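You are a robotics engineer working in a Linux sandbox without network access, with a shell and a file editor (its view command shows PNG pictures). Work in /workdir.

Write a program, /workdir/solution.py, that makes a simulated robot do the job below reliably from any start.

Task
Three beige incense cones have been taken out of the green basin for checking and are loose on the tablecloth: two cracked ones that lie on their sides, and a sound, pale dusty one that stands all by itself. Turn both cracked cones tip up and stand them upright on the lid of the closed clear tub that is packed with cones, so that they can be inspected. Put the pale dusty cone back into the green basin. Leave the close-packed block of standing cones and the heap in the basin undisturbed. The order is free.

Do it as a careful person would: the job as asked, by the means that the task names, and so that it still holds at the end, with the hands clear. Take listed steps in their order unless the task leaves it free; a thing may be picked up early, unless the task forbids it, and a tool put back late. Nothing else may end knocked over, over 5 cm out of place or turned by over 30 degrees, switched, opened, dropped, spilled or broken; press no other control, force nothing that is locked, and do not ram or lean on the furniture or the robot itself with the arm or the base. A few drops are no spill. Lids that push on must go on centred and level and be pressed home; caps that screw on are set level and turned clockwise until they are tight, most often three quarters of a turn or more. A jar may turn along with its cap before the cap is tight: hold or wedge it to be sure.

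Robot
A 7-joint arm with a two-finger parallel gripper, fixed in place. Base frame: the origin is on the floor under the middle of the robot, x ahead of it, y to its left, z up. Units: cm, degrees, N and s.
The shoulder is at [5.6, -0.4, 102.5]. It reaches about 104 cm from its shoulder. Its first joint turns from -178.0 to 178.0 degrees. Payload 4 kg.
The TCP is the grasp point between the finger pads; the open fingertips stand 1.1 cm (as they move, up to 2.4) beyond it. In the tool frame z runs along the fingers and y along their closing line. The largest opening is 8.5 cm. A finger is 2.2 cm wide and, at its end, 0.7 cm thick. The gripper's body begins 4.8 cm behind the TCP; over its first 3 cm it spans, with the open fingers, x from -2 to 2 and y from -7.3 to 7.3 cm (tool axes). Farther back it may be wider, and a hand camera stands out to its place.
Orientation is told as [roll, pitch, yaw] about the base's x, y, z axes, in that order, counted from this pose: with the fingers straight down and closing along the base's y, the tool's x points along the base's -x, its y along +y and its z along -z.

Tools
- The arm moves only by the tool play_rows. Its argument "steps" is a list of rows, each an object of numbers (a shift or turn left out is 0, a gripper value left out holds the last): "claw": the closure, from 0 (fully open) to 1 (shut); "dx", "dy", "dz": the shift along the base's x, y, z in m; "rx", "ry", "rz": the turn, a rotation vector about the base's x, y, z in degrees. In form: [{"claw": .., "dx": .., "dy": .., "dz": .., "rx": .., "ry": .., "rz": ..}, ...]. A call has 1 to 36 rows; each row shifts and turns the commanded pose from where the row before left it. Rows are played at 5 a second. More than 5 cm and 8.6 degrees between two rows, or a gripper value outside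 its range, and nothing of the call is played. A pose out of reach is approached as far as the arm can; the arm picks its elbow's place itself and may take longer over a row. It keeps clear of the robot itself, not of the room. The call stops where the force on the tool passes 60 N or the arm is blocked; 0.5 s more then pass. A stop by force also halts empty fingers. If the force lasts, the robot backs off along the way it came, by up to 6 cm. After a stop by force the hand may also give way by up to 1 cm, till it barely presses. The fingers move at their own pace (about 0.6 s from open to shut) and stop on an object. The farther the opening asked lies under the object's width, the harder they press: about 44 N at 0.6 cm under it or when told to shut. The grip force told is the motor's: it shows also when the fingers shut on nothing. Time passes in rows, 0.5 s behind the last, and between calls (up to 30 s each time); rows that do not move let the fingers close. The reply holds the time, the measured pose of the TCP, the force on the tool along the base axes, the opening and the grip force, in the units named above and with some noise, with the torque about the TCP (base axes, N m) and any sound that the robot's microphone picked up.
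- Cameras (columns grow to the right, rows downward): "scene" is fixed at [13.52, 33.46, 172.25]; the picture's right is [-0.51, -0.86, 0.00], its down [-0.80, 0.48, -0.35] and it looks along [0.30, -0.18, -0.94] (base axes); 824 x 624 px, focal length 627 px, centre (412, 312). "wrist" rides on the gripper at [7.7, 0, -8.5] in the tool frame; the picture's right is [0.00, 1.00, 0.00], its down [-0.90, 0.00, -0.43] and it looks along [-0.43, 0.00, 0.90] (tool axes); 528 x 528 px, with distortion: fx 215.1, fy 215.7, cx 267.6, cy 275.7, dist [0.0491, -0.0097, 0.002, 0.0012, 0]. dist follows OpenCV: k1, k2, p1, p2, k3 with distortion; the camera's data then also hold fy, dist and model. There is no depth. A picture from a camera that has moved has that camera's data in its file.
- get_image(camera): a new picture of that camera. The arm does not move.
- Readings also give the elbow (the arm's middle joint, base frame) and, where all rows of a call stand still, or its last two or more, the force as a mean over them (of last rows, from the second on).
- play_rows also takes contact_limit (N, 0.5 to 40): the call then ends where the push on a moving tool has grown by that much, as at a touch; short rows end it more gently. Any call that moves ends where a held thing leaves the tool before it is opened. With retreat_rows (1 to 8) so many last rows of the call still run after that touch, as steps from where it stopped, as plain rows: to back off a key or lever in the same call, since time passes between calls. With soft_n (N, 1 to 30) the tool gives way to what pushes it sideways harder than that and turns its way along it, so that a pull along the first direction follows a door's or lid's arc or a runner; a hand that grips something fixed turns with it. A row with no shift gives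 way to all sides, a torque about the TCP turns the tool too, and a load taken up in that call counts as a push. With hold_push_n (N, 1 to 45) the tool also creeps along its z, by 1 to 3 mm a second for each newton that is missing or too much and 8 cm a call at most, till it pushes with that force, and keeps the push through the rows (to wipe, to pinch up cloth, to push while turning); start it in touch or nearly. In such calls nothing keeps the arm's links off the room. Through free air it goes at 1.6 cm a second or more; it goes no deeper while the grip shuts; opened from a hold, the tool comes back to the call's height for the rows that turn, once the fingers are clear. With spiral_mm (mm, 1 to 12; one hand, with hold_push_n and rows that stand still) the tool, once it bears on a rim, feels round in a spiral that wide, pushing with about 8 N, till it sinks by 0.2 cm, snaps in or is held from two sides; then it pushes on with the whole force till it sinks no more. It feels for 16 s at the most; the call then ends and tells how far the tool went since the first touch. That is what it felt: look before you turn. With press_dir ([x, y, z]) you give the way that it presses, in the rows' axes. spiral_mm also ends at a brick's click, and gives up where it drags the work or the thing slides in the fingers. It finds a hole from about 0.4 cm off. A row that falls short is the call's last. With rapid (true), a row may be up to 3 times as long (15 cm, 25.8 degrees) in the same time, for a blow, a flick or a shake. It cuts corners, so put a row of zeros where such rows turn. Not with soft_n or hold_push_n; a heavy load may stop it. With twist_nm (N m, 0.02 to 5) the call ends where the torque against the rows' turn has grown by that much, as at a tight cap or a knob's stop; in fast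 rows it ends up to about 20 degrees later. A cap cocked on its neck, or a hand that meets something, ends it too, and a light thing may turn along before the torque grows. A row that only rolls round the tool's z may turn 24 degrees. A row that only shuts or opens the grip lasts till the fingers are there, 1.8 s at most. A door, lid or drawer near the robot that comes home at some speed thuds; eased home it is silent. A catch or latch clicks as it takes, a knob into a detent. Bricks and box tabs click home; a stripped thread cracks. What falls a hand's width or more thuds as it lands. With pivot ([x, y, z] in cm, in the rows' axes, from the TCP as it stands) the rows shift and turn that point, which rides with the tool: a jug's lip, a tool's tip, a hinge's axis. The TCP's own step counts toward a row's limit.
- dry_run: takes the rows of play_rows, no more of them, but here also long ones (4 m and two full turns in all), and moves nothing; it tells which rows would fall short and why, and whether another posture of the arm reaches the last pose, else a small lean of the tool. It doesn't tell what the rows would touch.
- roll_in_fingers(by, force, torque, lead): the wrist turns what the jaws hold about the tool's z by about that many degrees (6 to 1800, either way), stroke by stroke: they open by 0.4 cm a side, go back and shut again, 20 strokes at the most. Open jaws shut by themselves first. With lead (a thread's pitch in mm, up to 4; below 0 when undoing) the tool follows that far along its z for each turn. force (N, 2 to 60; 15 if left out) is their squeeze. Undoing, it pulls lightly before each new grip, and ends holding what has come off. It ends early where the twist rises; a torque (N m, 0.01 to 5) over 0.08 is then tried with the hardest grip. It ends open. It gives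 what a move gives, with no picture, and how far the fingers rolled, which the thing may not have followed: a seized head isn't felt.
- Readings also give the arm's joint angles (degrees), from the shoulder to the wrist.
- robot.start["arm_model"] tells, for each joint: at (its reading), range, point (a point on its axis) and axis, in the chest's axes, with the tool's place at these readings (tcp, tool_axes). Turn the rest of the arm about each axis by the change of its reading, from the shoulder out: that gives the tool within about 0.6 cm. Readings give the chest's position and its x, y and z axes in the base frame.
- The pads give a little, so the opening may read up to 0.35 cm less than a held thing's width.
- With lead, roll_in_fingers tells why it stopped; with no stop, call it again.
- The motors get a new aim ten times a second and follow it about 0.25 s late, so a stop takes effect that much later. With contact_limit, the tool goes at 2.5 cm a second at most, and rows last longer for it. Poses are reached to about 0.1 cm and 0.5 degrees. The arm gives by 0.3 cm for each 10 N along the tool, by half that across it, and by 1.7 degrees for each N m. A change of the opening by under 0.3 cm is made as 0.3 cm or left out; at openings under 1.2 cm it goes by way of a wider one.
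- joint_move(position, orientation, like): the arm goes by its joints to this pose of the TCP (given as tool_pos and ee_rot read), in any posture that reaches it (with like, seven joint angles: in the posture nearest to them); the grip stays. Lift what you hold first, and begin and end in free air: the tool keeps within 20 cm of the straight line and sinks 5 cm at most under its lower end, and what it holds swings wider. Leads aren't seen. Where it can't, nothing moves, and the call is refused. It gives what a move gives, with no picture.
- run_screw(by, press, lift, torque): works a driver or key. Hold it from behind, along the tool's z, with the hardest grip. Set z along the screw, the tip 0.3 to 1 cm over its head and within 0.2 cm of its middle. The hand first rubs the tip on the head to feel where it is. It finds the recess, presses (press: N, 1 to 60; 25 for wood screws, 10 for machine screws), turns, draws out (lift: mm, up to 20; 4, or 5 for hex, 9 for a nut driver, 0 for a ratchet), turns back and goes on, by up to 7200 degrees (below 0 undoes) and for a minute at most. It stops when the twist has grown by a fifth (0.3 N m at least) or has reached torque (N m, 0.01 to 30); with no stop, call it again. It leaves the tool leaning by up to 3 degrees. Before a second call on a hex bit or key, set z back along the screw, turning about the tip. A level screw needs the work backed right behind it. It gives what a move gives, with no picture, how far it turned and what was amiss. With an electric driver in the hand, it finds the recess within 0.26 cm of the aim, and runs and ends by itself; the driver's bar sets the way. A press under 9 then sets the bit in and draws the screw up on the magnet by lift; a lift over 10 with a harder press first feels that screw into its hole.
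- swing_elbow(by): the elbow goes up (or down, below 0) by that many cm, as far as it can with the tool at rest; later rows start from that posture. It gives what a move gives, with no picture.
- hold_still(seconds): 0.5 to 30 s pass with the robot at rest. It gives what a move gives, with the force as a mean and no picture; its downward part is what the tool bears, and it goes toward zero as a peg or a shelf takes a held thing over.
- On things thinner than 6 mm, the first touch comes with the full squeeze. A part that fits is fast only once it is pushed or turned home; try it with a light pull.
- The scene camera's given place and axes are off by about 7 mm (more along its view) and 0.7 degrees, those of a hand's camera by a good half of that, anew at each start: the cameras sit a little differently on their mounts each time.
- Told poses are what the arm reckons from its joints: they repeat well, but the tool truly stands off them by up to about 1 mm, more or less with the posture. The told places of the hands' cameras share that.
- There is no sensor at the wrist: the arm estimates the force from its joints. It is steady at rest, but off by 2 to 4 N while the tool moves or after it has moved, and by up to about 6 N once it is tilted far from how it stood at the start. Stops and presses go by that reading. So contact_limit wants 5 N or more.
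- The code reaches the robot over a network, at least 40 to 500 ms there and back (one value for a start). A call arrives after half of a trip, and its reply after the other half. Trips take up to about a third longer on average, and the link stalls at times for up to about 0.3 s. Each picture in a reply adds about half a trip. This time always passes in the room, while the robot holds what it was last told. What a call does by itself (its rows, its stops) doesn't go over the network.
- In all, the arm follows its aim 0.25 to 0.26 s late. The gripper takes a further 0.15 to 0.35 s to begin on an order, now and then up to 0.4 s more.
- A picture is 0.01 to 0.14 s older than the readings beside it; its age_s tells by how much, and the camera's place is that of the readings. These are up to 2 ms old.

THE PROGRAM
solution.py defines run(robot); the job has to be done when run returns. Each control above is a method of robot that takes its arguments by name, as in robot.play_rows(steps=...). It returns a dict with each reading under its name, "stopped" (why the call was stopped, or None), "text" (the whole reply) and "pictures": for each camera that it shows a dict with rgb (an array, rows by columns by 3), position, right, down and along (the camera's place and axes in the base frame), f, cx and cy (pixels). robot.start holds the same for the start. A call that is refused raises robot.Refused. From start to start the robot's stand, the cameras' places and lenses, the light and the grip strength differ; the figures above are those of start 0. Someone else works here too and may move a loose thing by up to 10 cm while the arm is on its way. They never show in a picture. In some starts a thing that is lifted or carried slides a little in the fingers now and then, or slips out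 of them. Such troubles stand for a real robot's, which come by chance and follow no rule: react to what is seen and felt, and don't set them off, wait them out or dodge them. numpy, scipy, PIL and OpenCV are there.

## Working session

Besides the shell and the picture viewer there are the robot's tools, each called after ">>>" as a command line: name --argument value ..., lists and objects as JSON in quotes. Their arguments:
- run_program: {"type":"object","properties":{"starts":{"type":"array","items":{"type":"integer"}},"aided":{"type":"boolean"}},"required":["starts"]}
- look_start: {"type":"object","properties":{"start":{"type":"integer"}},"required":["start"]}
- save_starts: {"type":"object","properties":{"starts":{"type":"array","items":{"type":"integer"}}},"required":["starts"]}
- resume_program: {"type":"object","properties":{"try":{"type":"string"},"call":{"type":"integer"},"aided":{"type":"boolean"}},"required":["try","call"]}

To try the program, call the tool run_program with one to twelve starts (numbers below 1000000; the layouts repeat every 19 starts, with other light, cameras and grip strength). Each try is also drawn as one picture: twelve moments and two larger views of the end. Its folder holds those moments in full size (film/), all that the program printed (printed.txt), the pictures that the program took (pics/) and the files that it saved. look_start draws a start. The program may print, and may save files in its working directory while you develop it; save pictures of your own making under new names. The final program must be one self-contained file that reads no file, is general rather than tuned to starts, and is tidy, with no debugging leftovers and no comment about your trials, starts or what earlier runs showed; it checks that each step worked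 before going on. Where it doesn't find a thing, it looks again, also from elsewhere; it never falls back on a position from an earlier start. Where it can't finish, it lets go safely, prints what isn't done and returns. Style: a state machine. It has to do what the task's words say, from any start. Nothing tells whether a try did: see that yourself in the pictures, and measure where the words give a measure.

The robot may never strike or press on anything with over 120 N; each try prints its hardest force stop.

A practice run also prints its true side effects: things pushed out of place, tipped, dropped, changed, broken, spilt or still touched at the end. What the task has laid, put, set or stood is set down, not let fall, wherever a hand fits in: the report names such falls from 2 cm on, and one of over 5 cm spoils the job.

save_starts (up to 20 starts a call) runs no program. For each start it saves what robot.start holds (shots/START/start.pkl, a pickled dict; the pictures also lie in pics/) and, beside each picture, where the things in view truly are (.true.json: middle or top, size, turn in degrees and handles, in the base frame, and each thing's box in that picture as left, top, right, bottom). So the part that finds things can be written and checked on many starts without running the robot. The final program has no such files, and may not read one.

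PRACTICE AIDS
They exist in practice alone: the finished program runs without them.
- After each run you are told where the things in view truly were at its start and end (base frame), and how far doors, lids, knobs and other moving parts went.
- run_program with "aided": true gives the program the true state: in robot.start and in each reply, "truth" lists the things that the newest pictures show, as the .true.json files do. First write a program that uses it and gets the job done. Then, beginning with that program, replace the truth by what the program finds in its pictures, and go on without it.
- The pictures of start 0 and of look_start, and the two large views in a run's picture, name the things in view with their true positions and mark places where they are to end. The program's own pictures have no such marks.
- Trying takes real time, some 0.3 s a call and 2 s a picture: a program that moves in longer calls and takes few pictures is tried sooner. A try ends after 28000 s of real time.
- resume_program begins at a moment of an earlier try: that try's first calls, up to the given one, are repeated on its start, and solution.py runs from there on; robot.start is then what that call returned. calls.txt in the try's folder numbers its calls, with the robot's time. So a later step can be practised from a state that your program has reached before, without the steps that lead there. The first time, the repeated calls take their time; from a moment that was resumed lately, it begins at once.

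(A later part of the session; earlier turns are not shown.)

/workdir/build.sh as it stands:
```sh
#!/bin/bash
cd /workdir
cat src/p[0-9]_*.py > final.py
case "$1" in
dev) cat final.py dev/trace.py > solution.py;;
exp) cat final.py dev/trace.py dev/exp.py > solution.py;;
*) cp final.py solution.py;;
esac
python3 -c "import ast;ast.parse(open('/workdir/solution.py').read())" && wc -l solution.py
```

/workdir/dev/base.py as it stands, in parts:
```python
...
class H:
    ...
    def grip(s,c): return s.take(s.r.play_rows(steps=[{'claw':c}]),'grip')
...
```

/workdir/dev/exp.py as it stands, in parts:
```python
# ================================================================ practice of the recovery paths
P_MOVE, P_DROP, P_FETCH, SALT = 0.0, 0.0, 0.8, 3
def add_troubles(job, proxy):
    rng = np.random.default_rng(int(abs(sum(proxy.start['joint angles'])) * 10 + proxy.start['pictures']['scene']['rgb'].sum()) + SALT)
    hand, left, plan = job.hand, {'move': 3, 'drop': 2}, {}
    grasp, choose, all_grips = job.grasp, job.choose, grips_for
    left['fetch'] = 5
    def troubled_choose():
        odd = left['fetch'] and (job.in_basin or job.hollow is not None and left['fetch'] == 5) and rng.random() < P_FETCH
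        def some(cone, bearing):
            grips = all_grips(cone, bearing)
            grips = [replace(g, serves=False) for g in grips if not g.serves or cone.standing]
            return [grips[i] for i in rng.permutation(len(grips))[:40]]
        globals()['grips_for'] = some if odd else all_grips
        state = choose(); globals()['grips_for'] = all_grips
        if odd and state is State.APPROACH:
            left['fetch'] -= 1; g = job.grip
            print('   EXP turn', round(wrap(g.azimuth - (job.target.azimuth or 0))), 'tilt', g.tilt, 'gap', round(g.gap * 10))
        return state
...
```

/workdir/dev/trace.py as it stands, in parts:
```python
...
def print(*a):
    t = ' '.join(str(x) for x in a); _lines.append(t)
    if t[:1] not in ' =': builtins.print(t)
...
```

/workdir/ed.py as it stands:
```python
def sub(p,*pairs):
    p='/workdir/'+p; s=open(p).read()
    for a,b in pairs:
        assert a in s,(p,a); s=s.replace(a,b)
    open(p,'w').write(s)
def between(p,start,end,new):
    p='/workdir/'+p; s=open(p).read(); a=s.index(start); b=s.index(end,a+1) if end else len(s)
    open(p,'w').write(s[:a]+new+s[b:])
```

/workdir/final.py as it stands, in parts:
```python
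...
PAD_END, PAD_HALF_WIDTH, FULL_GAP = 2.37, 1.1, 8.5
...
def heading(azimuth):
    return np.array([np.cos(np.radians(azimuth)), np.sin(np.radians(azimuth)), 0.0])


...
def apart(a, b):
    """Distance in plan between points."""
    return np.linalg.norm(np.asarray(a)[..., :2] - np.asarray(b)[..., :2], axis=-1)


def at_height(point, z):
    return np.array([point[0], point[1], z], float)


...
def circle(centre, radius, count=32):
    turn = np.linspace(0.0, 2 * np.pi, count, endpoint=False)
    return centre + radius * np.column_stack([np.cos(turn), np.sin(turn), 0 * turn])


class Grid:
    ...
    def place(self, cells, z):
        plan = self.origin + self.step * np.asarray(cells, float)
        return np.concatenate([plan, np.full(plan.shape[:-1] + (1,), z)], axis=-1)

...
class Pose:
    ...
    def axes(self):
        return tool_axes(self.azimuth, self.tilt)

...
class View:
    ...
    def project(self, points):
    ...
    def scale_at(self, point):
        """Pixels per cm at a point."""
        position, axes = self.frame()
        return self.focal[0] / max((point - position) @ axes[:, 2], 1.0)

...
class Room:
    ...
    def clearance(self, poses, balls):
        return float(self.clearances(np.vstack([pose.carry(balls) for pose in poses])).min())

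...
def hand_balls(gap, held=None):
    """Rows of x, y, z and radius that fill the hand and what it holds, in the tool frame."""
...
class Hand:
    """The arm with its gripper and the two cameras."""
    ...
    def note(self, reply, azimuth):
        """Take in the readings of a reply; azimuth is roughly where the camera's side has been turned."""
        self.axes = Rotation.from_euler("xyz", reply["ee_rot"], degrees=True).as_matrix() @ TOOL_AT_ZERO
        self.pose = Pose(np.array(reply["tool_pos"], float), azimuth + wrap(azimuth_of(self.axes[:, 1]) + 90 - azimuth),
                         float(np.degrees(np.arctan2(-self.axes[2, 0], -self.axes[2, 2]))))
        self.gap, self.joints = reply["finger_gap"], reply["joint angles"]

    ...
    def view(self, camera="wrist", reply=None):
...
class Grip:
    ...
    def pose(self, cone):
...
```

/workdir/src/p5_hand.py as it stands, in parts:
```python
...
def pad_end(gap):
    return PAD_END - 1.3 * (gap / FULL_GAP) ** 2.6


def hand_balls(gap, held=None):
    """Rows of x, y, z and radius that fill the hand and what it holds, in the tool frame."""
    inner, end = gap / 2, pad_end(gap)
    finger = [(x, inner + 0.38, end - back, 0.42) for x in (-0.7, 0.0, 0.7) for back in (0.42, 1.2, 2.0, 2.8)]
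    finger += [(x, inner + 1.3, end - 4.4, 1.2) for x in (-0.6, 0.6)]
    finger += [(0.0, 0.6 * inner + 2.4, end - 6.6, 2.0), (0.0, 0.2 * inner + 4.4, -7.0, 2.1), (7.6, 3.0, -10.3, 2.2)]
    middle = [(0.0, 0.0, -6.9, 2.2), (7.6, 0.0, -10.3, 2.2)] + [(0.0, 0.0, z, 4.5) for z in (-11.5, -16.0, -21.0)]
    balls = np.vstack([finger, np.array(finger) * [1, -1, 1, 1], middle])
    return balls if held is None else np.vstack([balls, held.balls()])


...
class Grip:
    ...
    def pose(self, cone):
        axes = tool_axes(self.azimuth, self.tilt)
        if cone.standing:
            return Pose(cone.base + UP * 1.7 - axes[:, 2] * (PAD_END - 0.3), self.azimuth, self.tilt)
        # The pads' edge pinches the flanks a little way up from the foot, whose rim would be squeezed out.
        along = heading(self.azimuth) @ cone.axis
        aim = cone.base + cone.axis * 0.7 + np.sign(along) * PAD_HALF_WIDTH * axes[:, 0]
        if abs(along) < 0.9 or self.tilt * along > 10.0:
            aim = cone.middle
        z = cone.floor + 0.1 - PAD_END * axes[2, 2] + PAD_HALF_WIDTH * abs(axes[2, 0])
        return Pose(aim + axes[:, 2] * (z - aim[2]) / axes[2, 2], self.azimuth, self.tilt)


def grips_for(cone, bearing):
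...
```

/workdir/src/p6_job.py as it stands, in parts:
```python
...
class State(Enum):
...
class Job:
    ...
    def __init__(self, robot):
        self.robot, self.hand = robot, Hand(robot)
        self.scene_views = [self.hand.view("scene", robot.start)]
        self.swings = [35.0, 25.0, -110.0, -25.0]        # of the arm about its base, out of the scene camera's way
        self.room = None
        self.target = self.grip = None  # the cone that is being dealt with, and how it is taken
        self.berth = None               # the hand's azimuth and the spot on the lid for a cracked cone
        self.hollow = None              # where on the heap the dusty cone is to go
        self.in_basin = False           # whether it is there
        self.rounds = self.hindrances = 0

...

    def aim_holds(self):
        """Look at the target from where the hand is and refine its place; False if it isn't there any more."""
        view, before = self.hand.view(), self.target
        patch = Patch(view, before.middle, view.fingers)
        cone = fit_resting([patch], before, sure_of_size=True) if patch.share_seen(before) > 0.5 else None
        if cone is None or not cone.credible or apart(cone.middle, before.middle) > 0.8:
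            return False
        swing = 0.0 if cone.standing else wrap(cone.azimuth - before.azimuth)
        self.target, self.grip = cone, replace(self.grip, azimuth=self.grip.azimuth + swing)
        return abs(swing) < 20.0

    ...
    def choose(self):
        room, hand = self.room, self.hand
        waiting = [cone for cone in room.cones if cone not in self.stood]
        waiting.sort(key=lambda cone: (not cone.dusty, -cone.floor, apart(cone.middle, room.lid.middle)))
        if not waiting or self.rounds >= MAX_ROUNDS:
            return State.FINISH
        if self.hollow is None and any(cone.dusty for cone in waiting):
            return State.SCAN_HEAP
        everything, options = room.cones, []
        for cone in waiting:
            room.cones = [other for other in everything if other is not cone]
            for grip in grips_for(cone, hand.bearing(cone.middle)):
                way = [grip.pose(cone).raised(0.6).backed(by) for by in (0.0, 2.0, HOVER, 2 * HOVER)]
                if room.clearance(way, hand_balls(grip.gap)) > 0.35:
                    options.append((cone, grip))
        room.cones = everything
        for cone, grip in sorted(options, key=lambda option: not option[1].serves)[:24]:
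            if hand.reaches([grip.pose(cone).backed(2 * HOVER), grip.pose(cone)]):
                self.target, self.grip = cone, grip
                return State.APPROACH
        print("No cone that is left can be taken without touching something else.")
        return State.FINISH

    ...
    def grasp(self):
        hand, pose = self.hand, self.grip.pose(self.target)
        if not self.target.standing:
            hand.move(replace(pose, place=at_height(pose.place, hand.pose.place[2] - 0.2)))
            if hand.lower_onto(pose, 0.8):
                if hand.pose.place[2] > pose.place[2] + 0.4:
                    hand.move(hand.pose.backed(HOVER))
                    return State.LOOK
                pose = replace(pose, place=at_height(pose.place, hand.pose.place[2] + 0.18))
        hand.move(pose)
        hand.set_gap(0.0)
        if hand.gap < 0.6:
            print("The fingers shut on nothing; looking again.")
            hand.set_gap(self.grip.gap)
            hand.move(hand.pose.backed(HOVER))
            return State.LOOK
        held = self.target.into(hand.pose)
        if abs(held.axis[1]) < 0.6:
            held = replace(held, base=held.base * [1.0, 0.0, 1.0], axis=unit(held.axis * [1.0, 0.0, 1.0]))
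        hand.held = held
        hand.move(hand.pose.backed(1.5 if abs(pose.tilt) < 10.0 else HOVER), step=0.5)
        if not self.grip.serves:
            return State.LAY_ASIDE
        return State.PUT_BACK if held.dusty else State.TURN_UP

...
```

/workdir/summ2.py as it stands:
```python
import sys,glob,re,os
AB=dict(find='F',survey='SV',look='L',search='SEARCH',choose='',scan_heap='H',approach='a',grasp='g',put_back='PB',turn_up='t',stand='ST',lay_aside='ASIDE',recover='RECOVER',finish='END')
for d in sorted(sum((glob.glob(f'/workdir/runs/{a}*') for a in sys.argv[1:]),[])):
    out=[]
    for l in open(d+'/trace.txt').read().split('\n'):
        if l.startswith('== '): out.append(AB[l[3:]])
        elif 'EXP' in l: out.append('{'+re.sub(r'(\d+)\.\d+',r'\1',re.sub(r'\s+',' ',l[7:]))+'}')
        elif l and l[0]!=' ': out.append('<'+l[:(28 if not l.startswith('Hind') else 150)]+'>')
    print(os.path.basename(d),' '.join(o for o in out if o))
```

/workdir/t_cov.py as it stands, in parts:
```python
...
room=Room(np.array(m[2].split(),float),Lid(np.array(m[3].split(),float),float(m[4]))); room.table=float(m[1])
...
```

```bash
cd /workdir && ./build.sh; d=$(ls -d runs/014_*); find $d -name 'side*'; python3 - <<'EOF'
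import cv2,glob,numpy as np
f=sorted(glob.glob('/workdir/runs/014_*/**/side*.png',recursive=True))
cv2.imwrite('/workdir/v/a.jpg',cv2.resize(np.hstack([cv2.imread(x) for x in f]),None,fx=.7,fy=.7,interpolation=cv2.INTER_AREA))
EOF
```

```text
1300 solution.pyTraceback (most recent call last):
  File "<stdin>", line 3, in <module>
    return _nx.concatenate(arrs, 1, dtype=dtype, casting=casting)
           ~~~~~~~~~~~~~~~^^^^^^^^^^^^^^^^^^^^^^^^^^^^^^^^^^^^^^^
ValueError: need at least one array to concatenate
```

View /workdir/v/a.jpg

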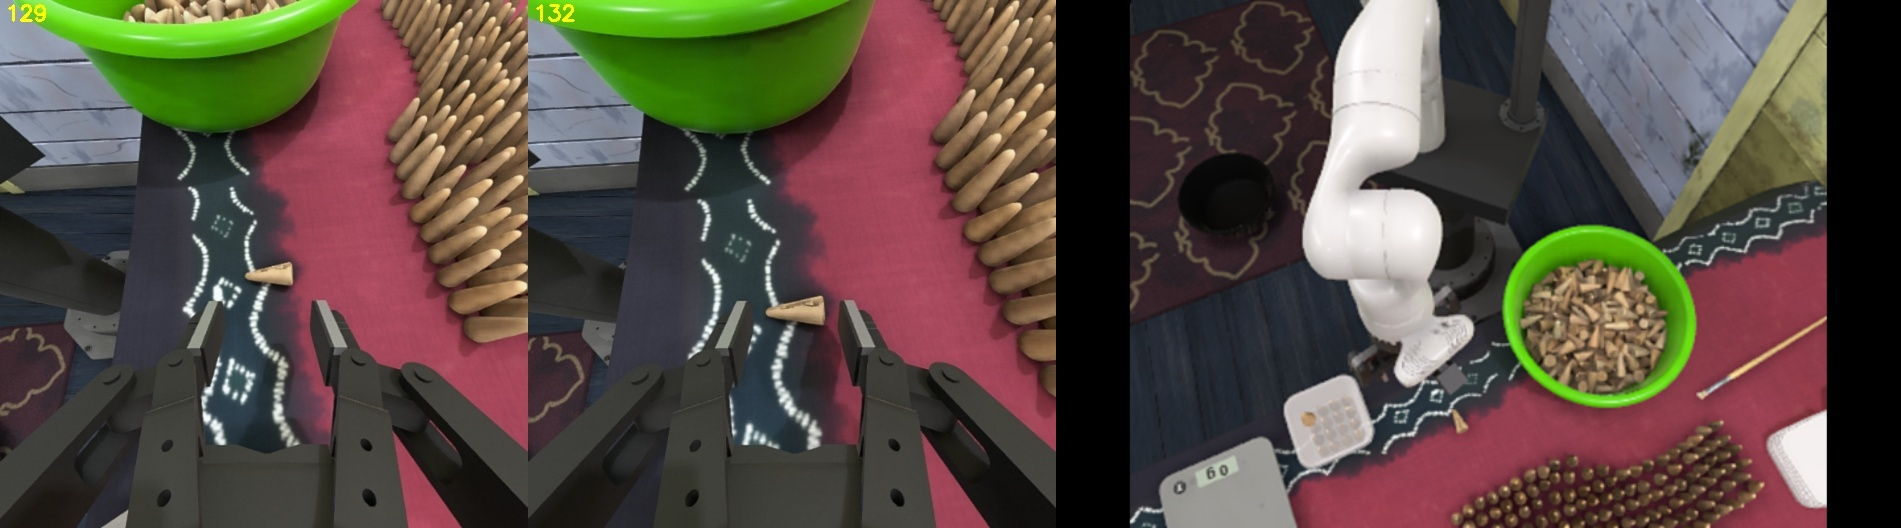

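```bash
cd /workdir && cat final.py > solution.py && cat >> solution.py <<'EOF'

def run(robot):
    hand = Hand(robot)
    robot.play_rows(steps=[dict(dx=.02, dy=.01, dz=.012)] * 6)
    for k in range(2):
        r = robot.play_rows(steps=[dict(rx=7.5)] * 10 if k == 0 else [dict(rx=2.5)] * 10); print(r['tool_pos'], r['ee_rot'], r['stopped'])
        hand.note(r, 0.); v = hand.view('scene'); im = v.rgb[..., ::-1].copy(); Z = 4
        print((hand.pose.place - v.told_position) @ hand.axes)
        c = v.project(hand.pose.place + hand.axes @ [0, 0, -9.]).astype(int); o = c - 140
        im = cv2.resize(np.pad(im, ((200, 200), (200, 200), (0, 0)))[o[1] + 200:o[1] + 480, o[0] + 200:o[0] + 480], None, fx=Z, fy=Z, interpolation=cv2.INTER_CUBIC)
        for b in hand_balls(hand.gap):
            p = hand.pose.place + hand.axes @ b[:3]; cv2.circle(im, tuple(((v.project(p) - o + .5) * Z).astype(int).tolist()), int(b[3] * v.scale_at(p) * Z), (0, 255, 255), 1)
        p = hand.pose.place + hand.axes @ [-5, 0, -7.9]; cv2.circle(im, tuple(((v.project(p) - o + .5) * Z).astype(int).tolist()), 6, (0, 0, 255), -1)
        cv2.imwrite(f'side{k}.png', im)
EOF
```

```text
(no output)
```

>>> run_program --starts '[0]' --aided true

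```text
start 0: the program ran to its end; ended at 8 s after 5 calls; force stops 0; side effects: none; picture: runs/015_start0/film.png
truly, at the start (base frame, cm): cracked cone middle [55.9, 13.3, 76.6], turned -44.0 degrees; tub lid middle [63.6, 2.9, 81.7], turned -45.0 degrees; cracked cone middle [56.0, 20.4, 76.6], turned -71.0 degrees; dusty cone middle [45.2, 17.0, 78.1], turned -45.0 degrees; basin middle [33.8, 35.4, 80.6], turned -45.0 degrees; incense cone middle [59.5, 2.9, 78.3], turned -40.0 degrees; incense cone middle [37.1, 25.9, 79.0], turned -105.0 degrees; broken cone middle [34.4, 24.2, 78.3], turned 89.0 degrees; incense cone middle [60.9, 4.2, 78.3], turned 120.0 degrees; incense cone middle [60.9, 1.5, 78.3], turned 0.0 degrees; broken cone middle [33.5, 25.6, 78.5], turned 35.0 degrees; incense cone middle [34.7, 25.5, 78.2], turned -149.0 degrees; incense cone middle [62.3, 5.6, 78.3], turned -80.0 degrees; incense cone middle [38.8, 27.2, 77.8], turned -174.0 degrees; incense cone middle [32.7, 24.7, 77.9], turned 59.0 degrees; incense cone middle [62.3, 2.9, 78.3], turned 160.0 degrees
truly, at the end (base frame, cm): cracked cone middle [55.9, 13.3, 76.6], turned -44.0 degrees; tub lid middle [63.6, 2.9, 81.7], turned -45.0 degrees; cracked cone middle [56.0, 20.4, 76.6], turned -71.0 degrees; dusty cone middle [45.2, 17.0, 78.1], turned -45.0 degrees; basin middle [33.8, 35.4, 80.6], turned -45.0 degrees; incense cone middle [60.9, 4.2, 78.3], turned 120.0 degrees; incense cone middle [62.3, 5.6, 78.3], turned -80.0 degrees; incense cone middle [59.5, 2.9, 78.3], turned -40.0 degrees; packed tub middle [63.6, 2.9, 78.9], turned -45.0 degrees; incense cone middle [63.6, 7.0, 78.3], turned 80.0 degrees; incense cone middle [62.3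, 2.9, 78.3], turned 160.0 degrees; incense cone middle [63.6, 4.2, 78.3], turned -40.0 degrees; incense cone middle [60.9, 1.5, 78.3], turned 0.0 degrees; incense cone middle [65.0, 5.6, 78.3], turned 120.0 degrees; incense cone middle [63.6, 1.5, 78.3], turned -160.0 degrees; incense cone middle [65.0, 2.9, 78.3], turned 0.0 degrees
[53.55, 11.72, 116.12] [75.2, 0.0, 0.0] None
[-40.03       -59.82118758  -6.68057008]
[53.58, 11.76, 116.16] [99.9, 0.0, -0.1] None
[-40.09781261 -51.53594722 -30.95146632]
```

```bash
cd /workdir && ./build.sh; python3 - <<'EOF'
import cv2,glob,numpy as np
f=sorted(glob.glob('/workdir/runs/015_*/**/side*.png',recursive=True)); print(f)
cv2.imwrite('/workdir/v/a.jpg',cv2.resize(np.hstack([cv2.imread(x) for x in f]),None,fx=.7,fy=.7,interpolation=cv2.INTER_AREA))
EOF
```

```text
1300 solution.py
['/workdir/runs/015_start0/side0.png', '/workdir/runs/015_start0/side1.png']
```

View /workdir/v/a.jpg

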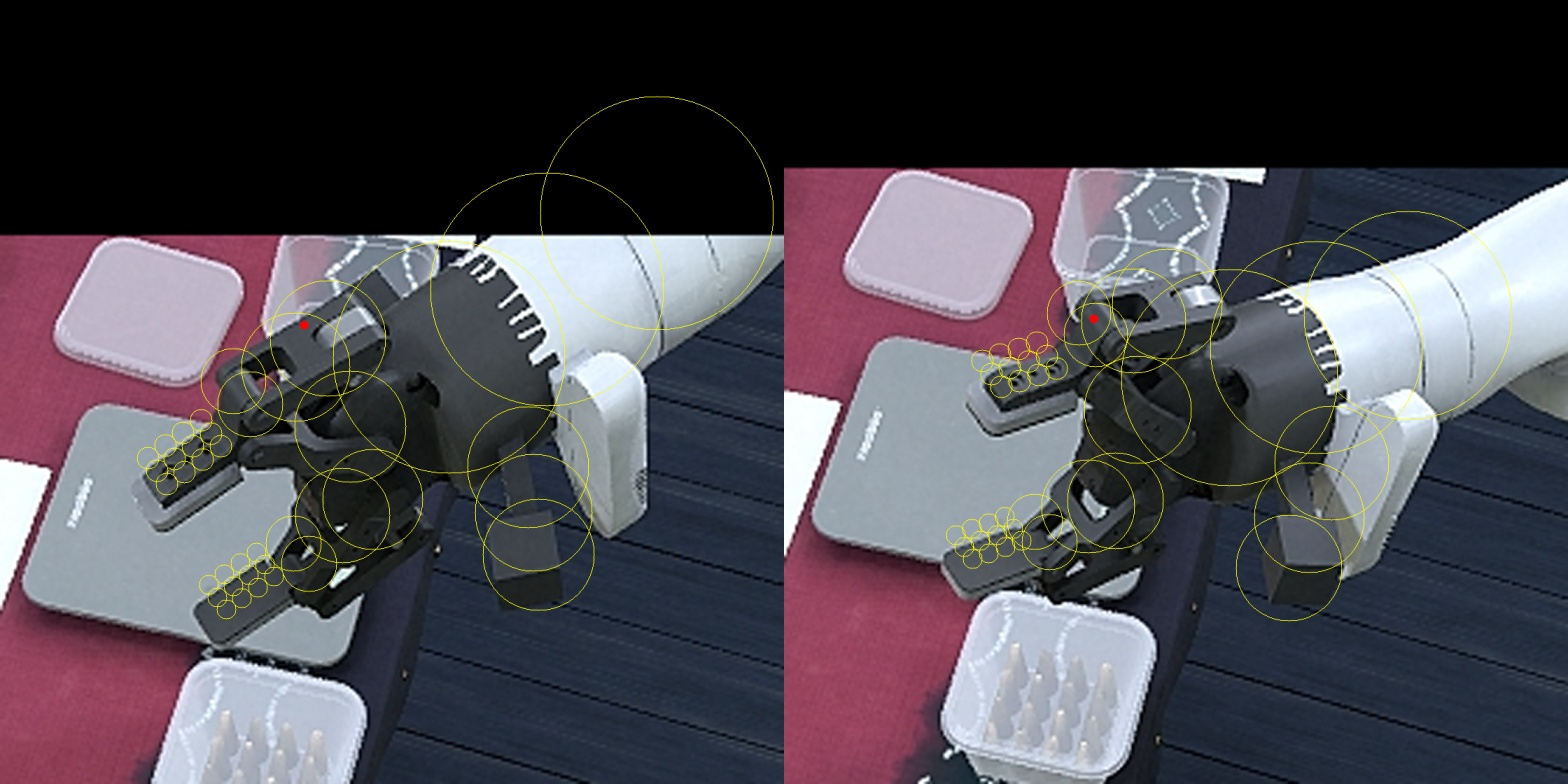

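```bash
cd /workdir && python3 - <<'EOF'
from ed import *
between('src/p5_hand.py',"    finger += [(0.0, 0.6 * inner","    return balls if held","""    finger += [(0.0, 0.6 * inner + 2.4, end - 6.6, 2.0), (0.0, 0.2 * inner + 4.4, -7.0, 2.1)]
    cameras = [(7.6, y, -10.3, 2.2) for y in (-2.0, 0.0, 2.0)] + [(6.0, y, -16.5, 2.8) for y in (-2.5, 2.5)]
    body = [(0.0, 0.0, -6.9, 2.2)] + [(0.0, 0.0, z, 5.2) for z in (-12.5, -17.0, -22.0)]
    body += [(x, y, -9.2, 1.5) for x, y, _ in circle(np.zeros(3), 3.8, 12)]
    balls = np.vstack([finger, np.array(finger) * [1, -1, 1, 1], cameras, body])
""")
between('src/p5_hand.py',"        # The pads' edge pinches","        z = cone.floor","""        along = heading(self.azimuth) @ cone.axis
        if abs(along) > 0.9 and self.tilt * along < 10.0:
            # The pads' edge pinches the flanks a little way up from the foot, whose rim would be squeezed out.
            aim = cone.base + cone.axis * 0.7 + np.sign(along) * PAD_HALF_WIDTH * axes[:, 0]
        else:
            # Slanting pads reach low enough only near their lower corner.
            aim = cone.middle - 0.75 * np.clip(self.tilt / 15.0, -1.0, 1.0) * axes[:, 0]
""")
sub('src/p6_job.py',
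("""                pose = replace(pose, place=at_height(pose.place, hand.pose.place[2] + 0.18))
""","""                # The fingers reach a little farther as they shut.
                lift = max(0.18, 0.02 + PAD_END - pad_end(hand.gap))
                pose = replace(pose, place=at_height(pose.place, hand.pose.place[2] + lift))
"""),
("""        self.berth = None """,
"""        self.attempts = []              # each grip so far, with where its cone was
        self.berth = None """),
("""                if room.clearance(way, hand_balls(grip.gap)) > 0.35:
""","""                if not self.tried(cone, grip) and room.clearance(way, hand_balls(grip.gap)) > 0.35:
"""),
("""                self.target, self.grip = cone, grip
                return State.APPROACH
""","""                self.target, self.grip = cone, grip
                self.attempts.append((cone.middle, grip))
                return State.APPROACH
"""),
("""    def aim_holds(self):
""","""    def tried(self, cone, grip):
        \"\"\"Whether such a grip has been tried in vain, twice, on the cone where it is.\"\"\"
        return sum(apart(cone.middle, place) < 0.5 and grip.tilt == other.tilt
                   and abs(grip.azimuth - other.azimuth) < 10.0 for place, other in self.attempts) >= 2

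    def aim_holds(self):
"""))
sub('dev/exp.py',("0.0, 0.0, 0.8, 3","0.0, 0.0, 0.9, 4"),("left['fetch'] = 5","left['fetch'] = 6"),("(job.in_basin or job.hollow is not None and left['fetch'] == 5)","job.in_basin"))
EOF
./build.sh exp; python3 t_cov.py v/c1.png
```

```text
1426 solution.py
None 0.26316094398498535
none, fetch, serves [ 85. 243. 172.]
```

>>> run_program --starts '[30,31,32,33]' --aided true

```text
start 30: the program ran to its end; ended at 389 s after 256 calls; force stops 0; side effects: none; picture: runs/016_start30/film.png
truly, at the start (base frame, cm): cracked cone middle [52.4, 16.8, 76.6], turned -44.0 degrees; tub lid middle [60.1, 6.4, 81.7], turned -45.0 degrees; cracked cone middle [52.5, 23.9, 76.6], turned -71.0 degrees; dusty cone middle [41.7, 20.5, 78.1], turned -45.0 degrees; basin middle [30.3, 38.9, 80.6], turned -45.0 degrees; incense cone middle [24.5, 36.8, 79.0], turned -152.0 degrees; broken cone middle [28.4, 32.8, 79.0], turned 26.0 degrees; incense cone middle [28.8, 38.1, 79.1], turned -34.0 degrees; incense cone middle [26.0, 32.7, 79.2], turned -112.0 degrees; incense cone middle [25.2, 42.6, 79.4], turned -43.0 degrees; incense cone middle [29.5, 40.2, 78.7], turned 157.0 degrees; incense cone middle [27.9, 36.3, 78.6], turned 164.0 degrees; incense cone middle [25.2, 33.2, 78.6], turned 149.0 degrees; incense cone middle [21.7, 42.4, 79.3], turned 100.0 degrees; incense cone middle [29.9, 42.5, 79.8], turned -161.0 degrees; incense cone middle [27.0, 44.3, 79.0], turned 15.0 degrees
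truly, at the end (base frame, cm): cracked cone middle [60.4, 3.6, 83.9], turned 167.0 degrees; tub lid middle [60.1, 6.4, 81.7], turned -45.0 degrees; cracked cone middle [56.8, 6.4, 83.9], turned -139.0 degrees; dusty cone middle [34.6, 35.4, 80.0], turned -40.0 degrees; basin middle [30.3, 38.9, 80.6], turned -45.0 degrees; incense cone middle [33.6, 29.4, 79.0], turned -105.0 degrees; incense cone middle [35.3, 30.7, 77.8], turned -174.0 degrees; incense cone middle [37.8, 32.8, 78.8], turned -106.0 degrees; incense cone middle [38.9, 34.7, 78.6], turned 59.0 degrees; broken cone middle [30.8, 27.7, 78.3], turned 89.0 degrees; incense cone middle [33.7, 30.0, 77.3], turned 144.0 degrees; incense cone middle [33.1, 32.5, 78.5], turned -154.0 degrees; incense cone middle [36.0, 32.4, 77.5], turned 18.0 degrees; incense cone middle [31.2, 29.1, 78.2], turned -149.0 degrees; broken cone middle [30.0, 29.1, 78.5], turned 35.0 degrees; incense cone middle [40.1, 35.6, 78.2], turned 96.0 degrees
The fingers shut on nothing; looking again.
The cone slipped out of the fingers; looking for it.
The fingers shut on nothing; looking again.
Hindered in GRASP: the arm fell short
Done: both cracked cones stand on the lid, and the dusty one is in the basin.

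start 31: the program ran to its end; ended at 233 s after 116 calls; force stops 1, the hardest at 60 N; side effects: none; picture: runs/016_start31/film.png
truly, at the start (base frame, cm): cracked cone middle [55.9, 13.3, 76.6], turned -44.0 degrees; tub lid middle [63.6, 2.9, 81.7], turned -45.0 degrees; cracked cone middle [56.0, 20.4, 76.6], turned -71.0 degrees; dusty cone middle [45.2, 17.0, 78.1], turned -45.0 degrees; basin middle [33.8, 35.4, 80.6], turned -45.0 degrees; incense cone middle [44.0, 38.0, 79.8], turned 93.0 degrees; incense cone middle [42.5, 31.1, 78.6], turned 59.0 degrees; incense cone middle [43.7, 33.9, 79.0], turned 68.0 degrees; incense cone middle [44.9, 36.0, 78.5], turned -158.0 degrees; incense cone middle [39.7, 40.1, 79.7], turned -9.0 degrees; incense cone middle [39.9, 32.6, 78.6], turned -128.0 degrees; incense cone middle [37.9, 33.5, 79.1], turned -115.0 degrees; incense cone middle [41.5, 36.1, 79.2], turned -113.0 degrees; incense cone middle [42.5, 35.6, 78.2], turned 117.0 degrees; incense cone middle [41.3, 29.3, 78.8], turned -106.0 degrees; incense cone middle [42.6, 33.8, 78.3], turned 58.0 degrees
truly, at the end (base frame, cm): cracked cone middle [55.7, 14.8, 76.6], turned -169.0 degrees; tub lid middle [63.6, 2.9, 81.7], turned -45.0 degrees; cracked cone middle [56.0, 20.4, 76.6], turned -71.0 degrees; dusty cone middle [38.3, 29.5, 79.7], turned -16.0 degrees; basin middle [33.8, 35.4, 80.6], turned -45.0 degrees; incense cone middle [62.3, 5.6, 78.3], turned -80.0 degrees; incense cone middle [60.9, 4.2, 78.3], turned 120.0 degrees; packed tub middle [63.6, 2.9, 78.9], turned -45.0 degrees; incense cone middle [63.6, 7.0, 78.3], turned 80.0 degrees; incense cone middle [59.5, 2.9, 78.3], turned -40.0 degrees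; incense cone middle [63.6, 4.2, 78.3], turned -40.0 degrees; incense cone middle [62.3, 2.9, 78.3], turned 160.0 degrees; incense cone middle [65.0, 5.6, 78.3], turned 120.0 degrees; incense cone middle [60.9, 1.5, 78.3], turned 0.0 degrees; incense cone middle [65.0, 2.9, 78.3], turned 0.0 degrees; incense cone middle [63.6, 1.5, 78.3], turned -160.0 degrees
The fingers shut on nothing; looking again.
The fingers shut on nothing; looking again.
Hindered in GRASP: the arm fell short
Hindered in LOOK: the arm fell short
Hindered in RECOVER: the arm fell short
Hindered in RECOVER: the arm fell short
Hindered in RECOVER: the arm fell short
Hindered in RECOVER: the arm fell short
Not done: only 0 of the two cracked cones stand on the lid.

start 32: the program ran to its end; ended at 428 s after 254 calls; force stops 0; side effects: none; picture: runs/016_start32/film.png
truly, at the start (base frame, cm): cracked cone middle [55.9, 20.3, 76.6], turned -44.0 degrees; tub lid middle [63.6, 9.9, 81.7], turned -45.0 degrees; cracked cone middle [56.0, 27.5, 76.6], turned -71.0 degrees; dusty cone middle [45.2, 24.1, 78.1], turned -45.0 degrees; basin middle [33.8, 42.5, 80.6], turned -45.0 degrees; broken cone middle [34.4, 31.3, 78.3], turned 89.0 degrees; broken cone middle [33.5, 32.6, 78.5], turned 35.0 degrees; incense cone middle [37.1, 33.0, 79.0], turned -105.0 degrees; incense cone middle [32.2, 33.1, 78.8], turned 109.0 degrees; incense cone middle [32.7, 31.7, 77.9], turned 59.0 degrees; incense cone middle [34.7, 32.6, 78.2], turned -149.0 degrees; broken cone middle [33.0, 34.3, 78.5], turned -149.0 degrees; broken cone middle [31.8, 35.4, 78.5], turned 130.0 degrees; broken cone middle [31.9, 36.4, 79.0], turned 26.0 degrees; incense cone middle [36.6, 36.0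, 78.5], turned -154.0 degrees; incense cone middle [29.5, 36.2, 79.2], turned -112.0 degrees
truly, at the end (base frame, cm): cracked cone middle [64.8, 7.5, 83.9], turned 46.0 degrees; tub lid middle [63.6, 9.9, 81.7], turned -45.0 degrees; cracked cone middle [60.6, 10.0, 83.9], turned -135.0 degrees; dusty cone middle [39.3, 37.0, 79.5], turned -120.0 degrees; basin middle [33.8, 42.5, 80.6], turned -45.0 degrees; incense cone middle [37.1, 33.0, 79.0], turned -105.0 degrees; incense cone middle [40.1, 34.6, 77.7], turned 141.0 degrees; incense cone middle [38.8, 34.2, 77.8], turned -174.0 degrees; incense cone middle [41.3, 36.3, 78.8], turned -106.0 degrees; incense cone middle [42.5, 38.2, 78.6], turned 59.0 degrees; incense cone middle [41.7, 35.4, 77.4], turned -22.0 degrees; broken cone middle [34.4, 31.3, 78.3], turned 89.0 degrees; incense cone middle [37.3, 33.5, 77.3], turned 144.0 degrees; incense cone middle [36.6, 36.0, 78.5], turned -154.0 degrees; incense cone middle [39.6, 36.0, 77.5], turned 18.0 degrees; incense cone middle [43.7, 38.4, 77.4], turned -7.0 degrees
The fingers shut on nothing; looking again.
Hindered in GRASP: the arm fell short
The cone slipped out of the fingers; looking for it.
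Done: both cracked cones stand on the lid, and the dusty one is in the basin.

start 33: the program ran to its end; ended at 445 s after 262 calls; force stops 0; side effects: none; picture: runs/016_start33/film.png
truly, at the start (base frame, cm): cracked cone middle [59.4, 16.8, 76.6], turned -44.0 degrees; tub lid middle [67.2, 6.4, 81.7], turned -45.0 degrees; cracked cone middle [59.5, 23.9, 76.6], turned -71.0 degrees; dusty cone middle [48.8, 20.5, 78.1], turned -45.0 degrees; basin middle [37.4, 38.9, 80.6], turned -45.0 degrees; incense cone middle [40.6, 29.4, 79.0], turned -105.0 degrees; broken cone middle [37.9, 27.7, 78.3], turned 89.0 degrees; broken cone middle [37.0, 29.1, 78.5], turned 35.0 degrees; incense cone middle [38.3, 29.1, 78.2], turned -149.0 degrees; incense cone middle [35.7, 29.5, 78.8], turned 109.0 degrees; incense cone middle [42.3, 30.7, 77.8], turned -174.0 degrees; incense cone middle [36.2, 28.2, 77.9], turned 59.0 degrees; incense cone middle [40.2, 32.5, 78.5], turned -154.0 degrees; incense cone middle [43.6, 31.0, 77.7], turned 141.0 degrees; broken cone middle [36.6, 30.7, 78.5], turned -149.0 degrees; incense cone middle [40.8, 30.0, 77.3], turned 144.0 degrees
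truly, at the end (base frame, cm): cracked cone middle [68.2, 3.8, 83.9], turned -32.0 degrees; tub lid middle [67.1, 6.4, 81.7], turned -45.0 degrees; cracked cone middle [63.9, 6.4, 83.9], turned -136.0 degrees; dusty cone middle [42.9, 34.7, 80.8], turned -44.0 degrees; basin middle [37.4, 38.9, 80.6], turned -45.0 degrees; incense cone middle [40.6, 29.4, 79.0], turned -105.0 degrees; incense cone middle [43.6, 31.0, 77.7], turned 141.0 degrees; incense cone middle [42.3, 30.7, 77.8], turned -174.0 degrees; incense cone middle [44.9, 32.8, 78.8], turned -106.0 degrees; incense cone middle [46.0, 34.7, 78.6], turned 59.0 degrees; incense cone middle [45.3, 31.9, 77.4], turned -22.0 degrees; broken cone middle [37.9, 27.7, 78.3], turned 89.0 degrees; incense cone middle [40.8, 30.0, 77.3], turned 144.0 degrees; incense cone middle [40.2, 32.5, 78.5], turned -154.0 degrees; incense cone middle [43.1, 32.4, 77.5], turned 19.0 degrees; incense cone middle [47.2, 34.8, 77.4], turned -7.0 degrees
Done: both cracked cones stand on the lid, and the dusty one is in the basin.
```

```bash
cd /workdir && python3 summ2.py 016; grep -n "t\[6[0-9.]*, [0-9.]*, 8[0-9.]*\]t[1-9]" runs/016_*/trace.txt | cut -c1-150
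```

```text
016_start30 F SV H a g PB L {turn -150 tilt 0 gap 44} a g ASIDE L {turn 75 tilt 30 gap 54} a g <The fingers shut on nothing;> L {turn 150 tilt 15 gap 38} a g ASIDE L {turn 60 tilt 15 gap 52} a g ASIDE L {turn -180 tilt 0 gap 26} a g ASIDE <The cone slipped out of the > L {turn 150 tilt -30 gap 38} a g <The fingers shut on nothing;> <Hindered in GRASP: the arm fell short> RECOVER L a g t ST L a g t ST L END <Done: both cracked cones sta>
016_start31 F SV H a g PB L {turn -150 tilt -30 gap 44} a g <The fingers shut on nothing;> L {turn 75 tilt -15 gap 48} a g <The fingers shut on nothing;> <Hindered in GRASP: the arm fell short> RECOVER L {turn 120 tilt 45 gap 46} a g ASIDE L <Hindered in LOOK: the arm fell short> RECOVER <Hindered in RECOVER: the arm fell short> RECOVER <Hindered in RECOVER: the arm fell short> RECOVER <Hindered in RECOVER: the arm fell short> RECOVER <Hindered in RECOVER: the arm fell short> END <Not done: only 0 of the two >
016_start32 F SV H a g PB L {turn -150 tilt 0 gap 44} a g ASIDE L {turn 15 tilt 30 gap 32} a g <The fingers shut on nothing;> <Hindered in GRASP: the arm fell short> RECOVER L {turn 150 tilt -15 gap 38} a g ASIDE L {turn -60 tilt -30 gap 52} a g ASIDE L {turn -90 tilt 0 gap 49} a g ASIDE L {turn 150 tilt 45 gap 44} a g <The cone slipped out of the > L a g t ST L a g t ST L END <Done: both cracked cones sta>
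016_start33 F SV H a g PB L {turn -105 tilt -45 gap 54} a g ASIDE L {turn -105 tilt -15 gap 54} a g ASIDE L {turn -105 tilt -30 gap 54} a g ASIDE L {turn 90 tilt -30 gap 49} a g ASIDE L {turn -15 tilt -30 gap 38} a g ASIDE L {turn -180 tilt 30 gap 32} a g ASIDE L a g t ST L a g t ST L END <Done: both cracked cones sta>
```

```bash
cd /workdir && sed -n '/EXP turn 120/,$p' runs/016_start31/trace.txt | cut -c1-215 | grep -v pic; ls runs/016_start31/film; python3 - <<'EOF'
import cv2,glob,numpy as np
f=sorted(glob.glob('/workdir/runs/016_start31/film/*'))
cv2.imwrite('/workdir/v/a.jpg',np.hstack([cv2.imread(x) for x in f[-2:]]))
EOF
```

```text
   EXP turn 120 tilt 45 gap 46
     c[55.03 14.57 76.74] az=67 R=1.07 L=3.71 mis=0.05 y=0.050 Grip(azimuth=np.float64(-172.85288720414928), tilt=45, gap=np.float64(4.591858428704209), serves=False)
== approach
  93 play 1 180.3 [46.97, 17.51, 95.55] [-0.1, -8.3, -151.2] F [-0.1, -1.9, -0.9] gap 4.65 [33, 29, 15, 86, -6, 74, 12] 
  94 play 28 186.9 [51.18, 14.04, 81.84] [-0.4, -45.0, 7.2] F [-0.1, -1.4, -0.6] gap 4.65 [58, 47, 46, 143, -164, 45, -45] 
  96 play 1 188.7 [52.39, 14.15, 80.74] [0.2, -44.8, 8.0] F [-0.7, -0.2, -1.7] gap 4.65 [55, 49, 44, 141, -162, 46, -46] 
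  97 play 5 190.7 [54.35, 14.39, 79.45] [0.2, -44.8, 8.1] F [-1.4, -1.2, 0.1] gap 4.65 [54, 52, 43, 138, -161, 46, -46] 
     c[55.87 14.5  76.66] az=63 R=0.89 L=3.63 mis=0.12 y=0.051 Grip(azimuth=np.float64(-177.42757712044656), tilt=45, gap=np.float64(4.591858428704209), serves=False)
== grasp
  99 play 2 192.8 [54.97, 14.45, 79.26] [-0.3, -45.5, 2.8] F [-1.4, -1.5, -0.3] gap 4.65 [60, 54, 47, 136, -165, 41, -53] 
  100 play 10 195.7 [54.97, 14.47, 78.41] [0.1, -45.2, 2.5] F [-2.2, -2.1, -0.4] gap 4.65 [61, 57, 49, 135, -163, 43, -58] stopped in row 10: the force on the tool changed by as much as was ask
  101 play 1 196.8 [54.98, 14.47, 78.64] [-0.2, -44.8, 2.7] F [-1.3, -2.2, -2.1] gap 4.65 [61, 56, 49, 135, -162, 41, -57] 
  102 play 1 199.1 [54.98, 14.49, 78.66] [-0.2, -44.8, 2.7] F [-1.2, -2.1, -1.7] gap 3.8 [61, 56, 49, 135, -162, 41, -57] 
  103 play 9 201.8 [51.81, 14.3, 81.86] [-0.1, -44.8, 2.7] F [0.3, -1.7, -1.3] gap 3.8 [65, 50, 52, 140, -161, 40, -56] 
== lay_aside
  104 play 5 203.8 [55.81, 14.74, 80.17] [0.4, -44.5, 2.3] F [-1.7, -1.3, -0.2] gap 3.8 [60, 53, 49, 134, -159, 38, -58] 
  105 play 14 207.5 [55.77, 14.65, 78.68] [0.3, -45.2, 2.4] F [-1.5, -1.3, -0.5] gap 3.8 [60, 56, 48, 134, -162, 41, -58] stopped in row 14: the force on the tool changed by as much as was ask
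  106 play 1 208.6 [55.78, 14.68, 78.79] [-0.4, -45.5, 2.8] F [-1.3, -1.4, -0.8] gap 3.8 [61, 56, 49, 134, -162, 41, -58] 
  107 play 1 210.2 [55.79, 14.69, 78.8] [-0.3, -45.5, 2.8] F [-1.3, -1.4, -0.8] gap 5.15 [61, 56, 49, 134, -162, 41, -58] 
  108 play 5 212.1 [52.57, 14.6, 81.98] [-0.3, -45.5, 2.8] F [-0.5, -0.8, -1.4] gap 5.15 [66, 51, 54, 139, -159, 40, -59] 
== look
  109 play 1 213.2 [52.55, 14.57, 83.95] [0.2, -45.1, 2.4] F [-0.5, -1.4, -0.8] gap 5.15 [67, 47, 55, 139, -157, 36, -59] 
  110 play 7 217.7 [53.78, 13.69, 100.02] [0.2, -0.1, 2.8] F [-0.9, -0.7, 0.8] gap 5.15 [-3, 31, -31, 78, -164, -75, -26] 
  111 play 1 220.1 [53.79, 13.7, 100.13] [0.2, -0.2, 2.8] F [-0.9, -0.6, 0.4] gap 8.51 [-3, 31, -31, 78, -164, -75, -26] 
  112 play 33 227.5 [58.56, 8.32, 96.09] [0.1, -12.7, -134.4] F [-2.1, -1.7, -0.4] gap 8.51 [-13, 70, -95, 60, -106, -117, 175] 
Hindered in LOOK: the arm fell short
== recover
  113 play 4 228.8 [58.46, 8.46, 97.0] [0.2, -12.8, -134.5] F [0.9, -1.6, 0.1] gap 8.51 [-13, 69, -95, 59, -107, -118, 176] 
Hindered in RECOVER: the arm fell short
== recover
  114 play 4 230.2 [58.28, 8.5, 97.9] [0.3, -12.3, -135.1] F [-0.8, -1.3, -0.9] gap 8.51 [-13, 67, -95, 59, -108, -117, 175] 
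Hindered in RECOVER: the arm fell short
== recover
  115 play 4 231.3 [58.23, 8.61, 98.36] [0.2, -12.3, -135.0] F [0.2, -2.0, -0.4] gap 8.51 [-13, 67, -95, 58, -109, -118, 175] 
Hindered in RECOVER: the arm fell short
== recover
  116 play 4 232.6 [58.03, 8.75, 99.24] [0.3, -11.8, -135.6] F [0.5, -1.6, -0.2] gap 8.51 [-13, 66, -94, 58, -110, -118, 175] 
Hindered in RECOVER: the arm fell short
== finish
Not done: only 0 of the two cracked cones stand on the lid.
00_0s.png
01_17s.png
02_26s.png
03_44s.png
04_62s.png
05_81s.png
06_95s.png
07_117s.png
08_144s.png
09_179s.png
10_199s.png
11_233s.png
```

View /workdir/v/a.jpg

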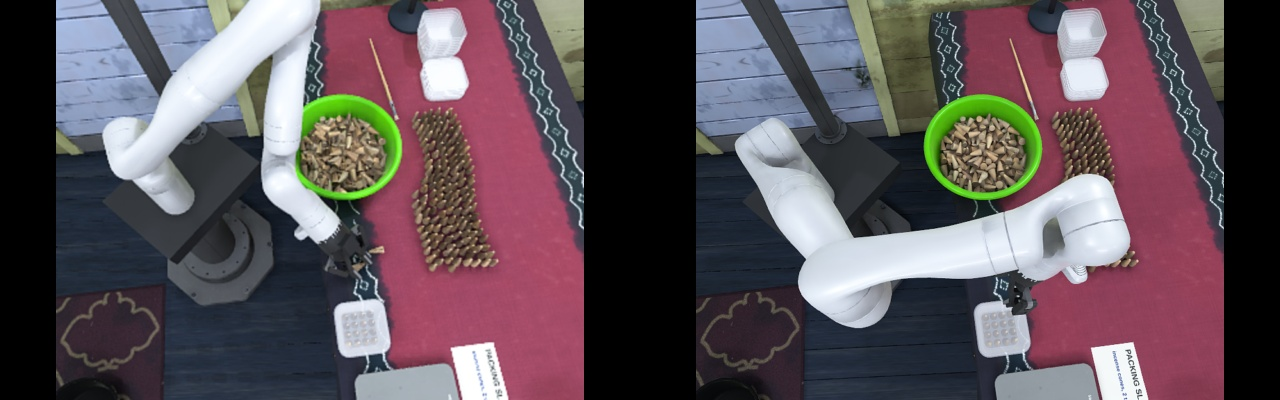

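```bash
cd /workdir && for s in 30 31 32; do grep -B5 "shut on nothing" runs/016_start$s/trace.txt | grep -v "^==\|^The" | cut -c1-100,135-230; echo; done; grep -n "passed\|60 N" runs/016_start31/trace.txt runs/016_start31/calls.txt | cut -c1-250; grep -B6 "slipped" runs/016_start3[02]/trace.txt | cut -c22-200
```

```text
  81 play 1 120.2 [53.47, 17.67, 79.29] [0.0, -29.6, -27.6] F [0.5, -1.2, 0.4] gap 5.44 [45, 41, 12,
  82 play 10 123.0 [53.6, 17.74, 78.3] [0.0, -30.0, -28.2] F [0.5, 0.4, 1.5] gap 5.44 [46, 43, 14, 1 the force on the tool changed by as much as was ask
  83 play 1 123.8 [53.54, 17.56, 78.72] [0.0, -30.0, -27.7] F [0.8, 0.4, -0.1] gap 5.44 [46, 42, 14,
  84 play 1 125.7 [53.58, 17.65, 78.72] [0.0, -30.1, -27.7] F [1.1, -0.9, 1.1] gap 0.0 [46, 42, 14, 
--
  179 play 1 268.3 [53.97, 17.3, 79.35] [0.3, 30.0, 64.4] F [1.0, 0.7, 1.1] gap 3.81 [52, 69, 55, 64
  180 play 10 270.6 [53.91, 17.26, 78.51] [-0.1, 30.1, 64.2] F [1.2, -0.1, 1.9] gap 3.81 [52, 70, 55w 8: the force on the tool changed by as much as was aske
  181 play 1 271.4 [53.98, 17.28, 78.66] [-0.2, 30.0, 64.1] F [0.6, 0.6, 0.4] gap 3.81 [52, 70, 55, 
  182 play 1 273.0 [54.33, 17.66, 79.39] [-0.3, 29.1, 64.0] F [2.4, 3.8, 10.8] gap 0.0 [52, 69, 55, 

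  54 play 1 95.3 [56.04, 13.68, 79.39] [0.4, 30.2, 77.2] F [-0.4, -0.4, -0.9] gap 4.32 [52, 67, 54, 
  55 play 10 98.0 [55.95, 13.74, 78.52] [-0.4, 30.2, 77.4] F [-1.3, 0.1, 1.1] gap 4.32 [52, 68, 54, 9: the force on the tool changed by as much as was aske
  56 play 1 99.2 [56.03, 13.64, 78.72] [0.0, 29.8, 77.5] F [-1.4, -0.2, -0.2] gap 4.32 [52, 67, 54, 
  57 play 1 101.0 [56.31, 14.15, 79.37] [-0.2, 29.5, 77.7] F [-0.1, 2.8, 4.2] gap 0.0 [52, 67, 54, 7: the force on the tool passed its limit at 60 N (the 
--
  76 play 1 141.2 [55.81, 12.82, 79.39] [-0.4, 15.2, -22.9] F [0.1, -0.6, 0.9] gap 4.81 [40, 69, 70,
  77 play 10 144.3 [55.79, 12.83, 78.39] [0.1, 15.0, -22.8] F [-0.1, 0.5, 1.2] gap 4.81 [40, 70, 69, 10: the force on the tool changed by as much as was ask
  78 play 1 145.4 [55.85, 12.74, 78.75] [0.1, 14.9, -22.8] F [0.5, 0.3, -1.8] gap 4.81 [40, 69, 70, 
  79 play 1 147.2 [56.16, 12.34, 80.01] [0.2, 14.9, -23.4] F [0.5, -4.8, 23.2] gap 0.0 [40, 68, 70, 

  80 play 1 131.4 [57.5, 21.54, 79.44] [0.1, -29.7, -87.3] F [0.1, -0.3, 0.7] gap 3.16 [45, 61, 20, 
  81 play 10 133.7 [57.55, 21.6, 78.6] [-0.2, -30.3, -87.1] F [-0.3, -0.1, 2.2] gap 3.16 [45, 62, 20 the force on the tool changed by as much as was aske
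  82 play 1 134.7 [57.49, 21.52, 78.72] [0.1, -29.7, -87.2] F [0.7, 0.0, 0.7] gap 3.16 [45, 61, 20, 
  83 play 1 136.1 [57.63, 22.03, 79.46] [0.5, -29.4, -87.1] F [0.5, 3.8, 10.1] gap 0.0 [45, 61, 20, 

runs/016_start31/trace.txt:82:  57 play 1 101.0 [56.31, 14.15, 79.37] [-0.2, 29.5, 77.7] F [-0.1, 2.8, 4.2] gap 0.0 [52, 67, 54, 70, -23, 75, -109] stopped in row 1: the force on the tool passed its limit at 60 N (the 
e.txt-  156 play 1 233.7 [52.7, 19.65, 78.57] [0.1, 0.0, 97.0] F [-0.2, 0.2, 0.3] gap 2.56 [47, 50, 42, 94, -40, 52, -73] 
e.txt-  157 play 1 234.9 [52.71, 19.65, 78.6] [0.1, 0.0, 97.0] F [-0.4, 0.0, 0.5] gap 1.79 [47, 50, 42, 94, -40, 52, -73] 
e.txt-  158 play 3 236.1 [52.7, 19.64, 80.1] [0.1, 0.0, 97.0] F [0.1, 0.5, -1.5] gap 1.79 [48, 48, 42, 94, -39, 54, -74] 
e.txt-== lay_aside
e.txt-  159 play 2 237.2 [53.68, 18.11, 80.12] [0.1, -0.1, 97.0] F [-0.3, 1.6, 0.1] gap 1.79 [45, 49, 42, 93, -39, 54, -72] 
e.txt-  160 play 14 239.2 [53.75, 18.28, 79.59] [-0.5, 0.1, 97.1] F [-0.2, 1.1, 4.3] gap 0.0 [46, 49, 42, 93, -39, 53, -72] stopped in row 7: the force on the tool changed by as m
e.txt:The cone slipped out of the fingers; looking for it.

e.txt-== grasp
e.txt-  180 play 1 296.2 [56.68, 21.83, 79.24] [-0.4, -44.9, -3.9] F [-1.1, -1.3, 0.9] gap 4.4 [82, 69, 68, 123, 50, -29, 67] 
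e.txt-  181 play 10 298.9 [56.64, 21.73, 78.34] [0.3, -44.9, -4.7] F [-1.0, 0.3, 1.8] gap 4.4 [82, 70, 68, 123, 48, -30, 67] stopped in row 10: the force on the tool changed by as
e.txt-  182 play 1 299.9 [56.66, 21.7, 78.55] [0.4, -45.0, -4.8] F [-0.1, 0.3, -0.1] gap 4.4 [82, 70, 68, 123, 48, -30, 68] 
e.txt-  183 play 1 301.4 [56.76, 21.72, 78.84] [0.2, -45.3, -4.2] F [1.7, 0.5, 3.5] gap 0.84 [82, 70, 68, 123, 47, -30, 68] 
e.txt-  184 play 10 302.4 [56.09, 21.76, 79.17] [0.1, -45.0, -4.1] F [1.8, -0.8, -1.1] gap 0.0 [82, 69, 68, 124, 48, -30, 68] stopped in row 2: the held thing left the tool; the c
e.txt:The cone slipped out of the fingers; looking for it.
```

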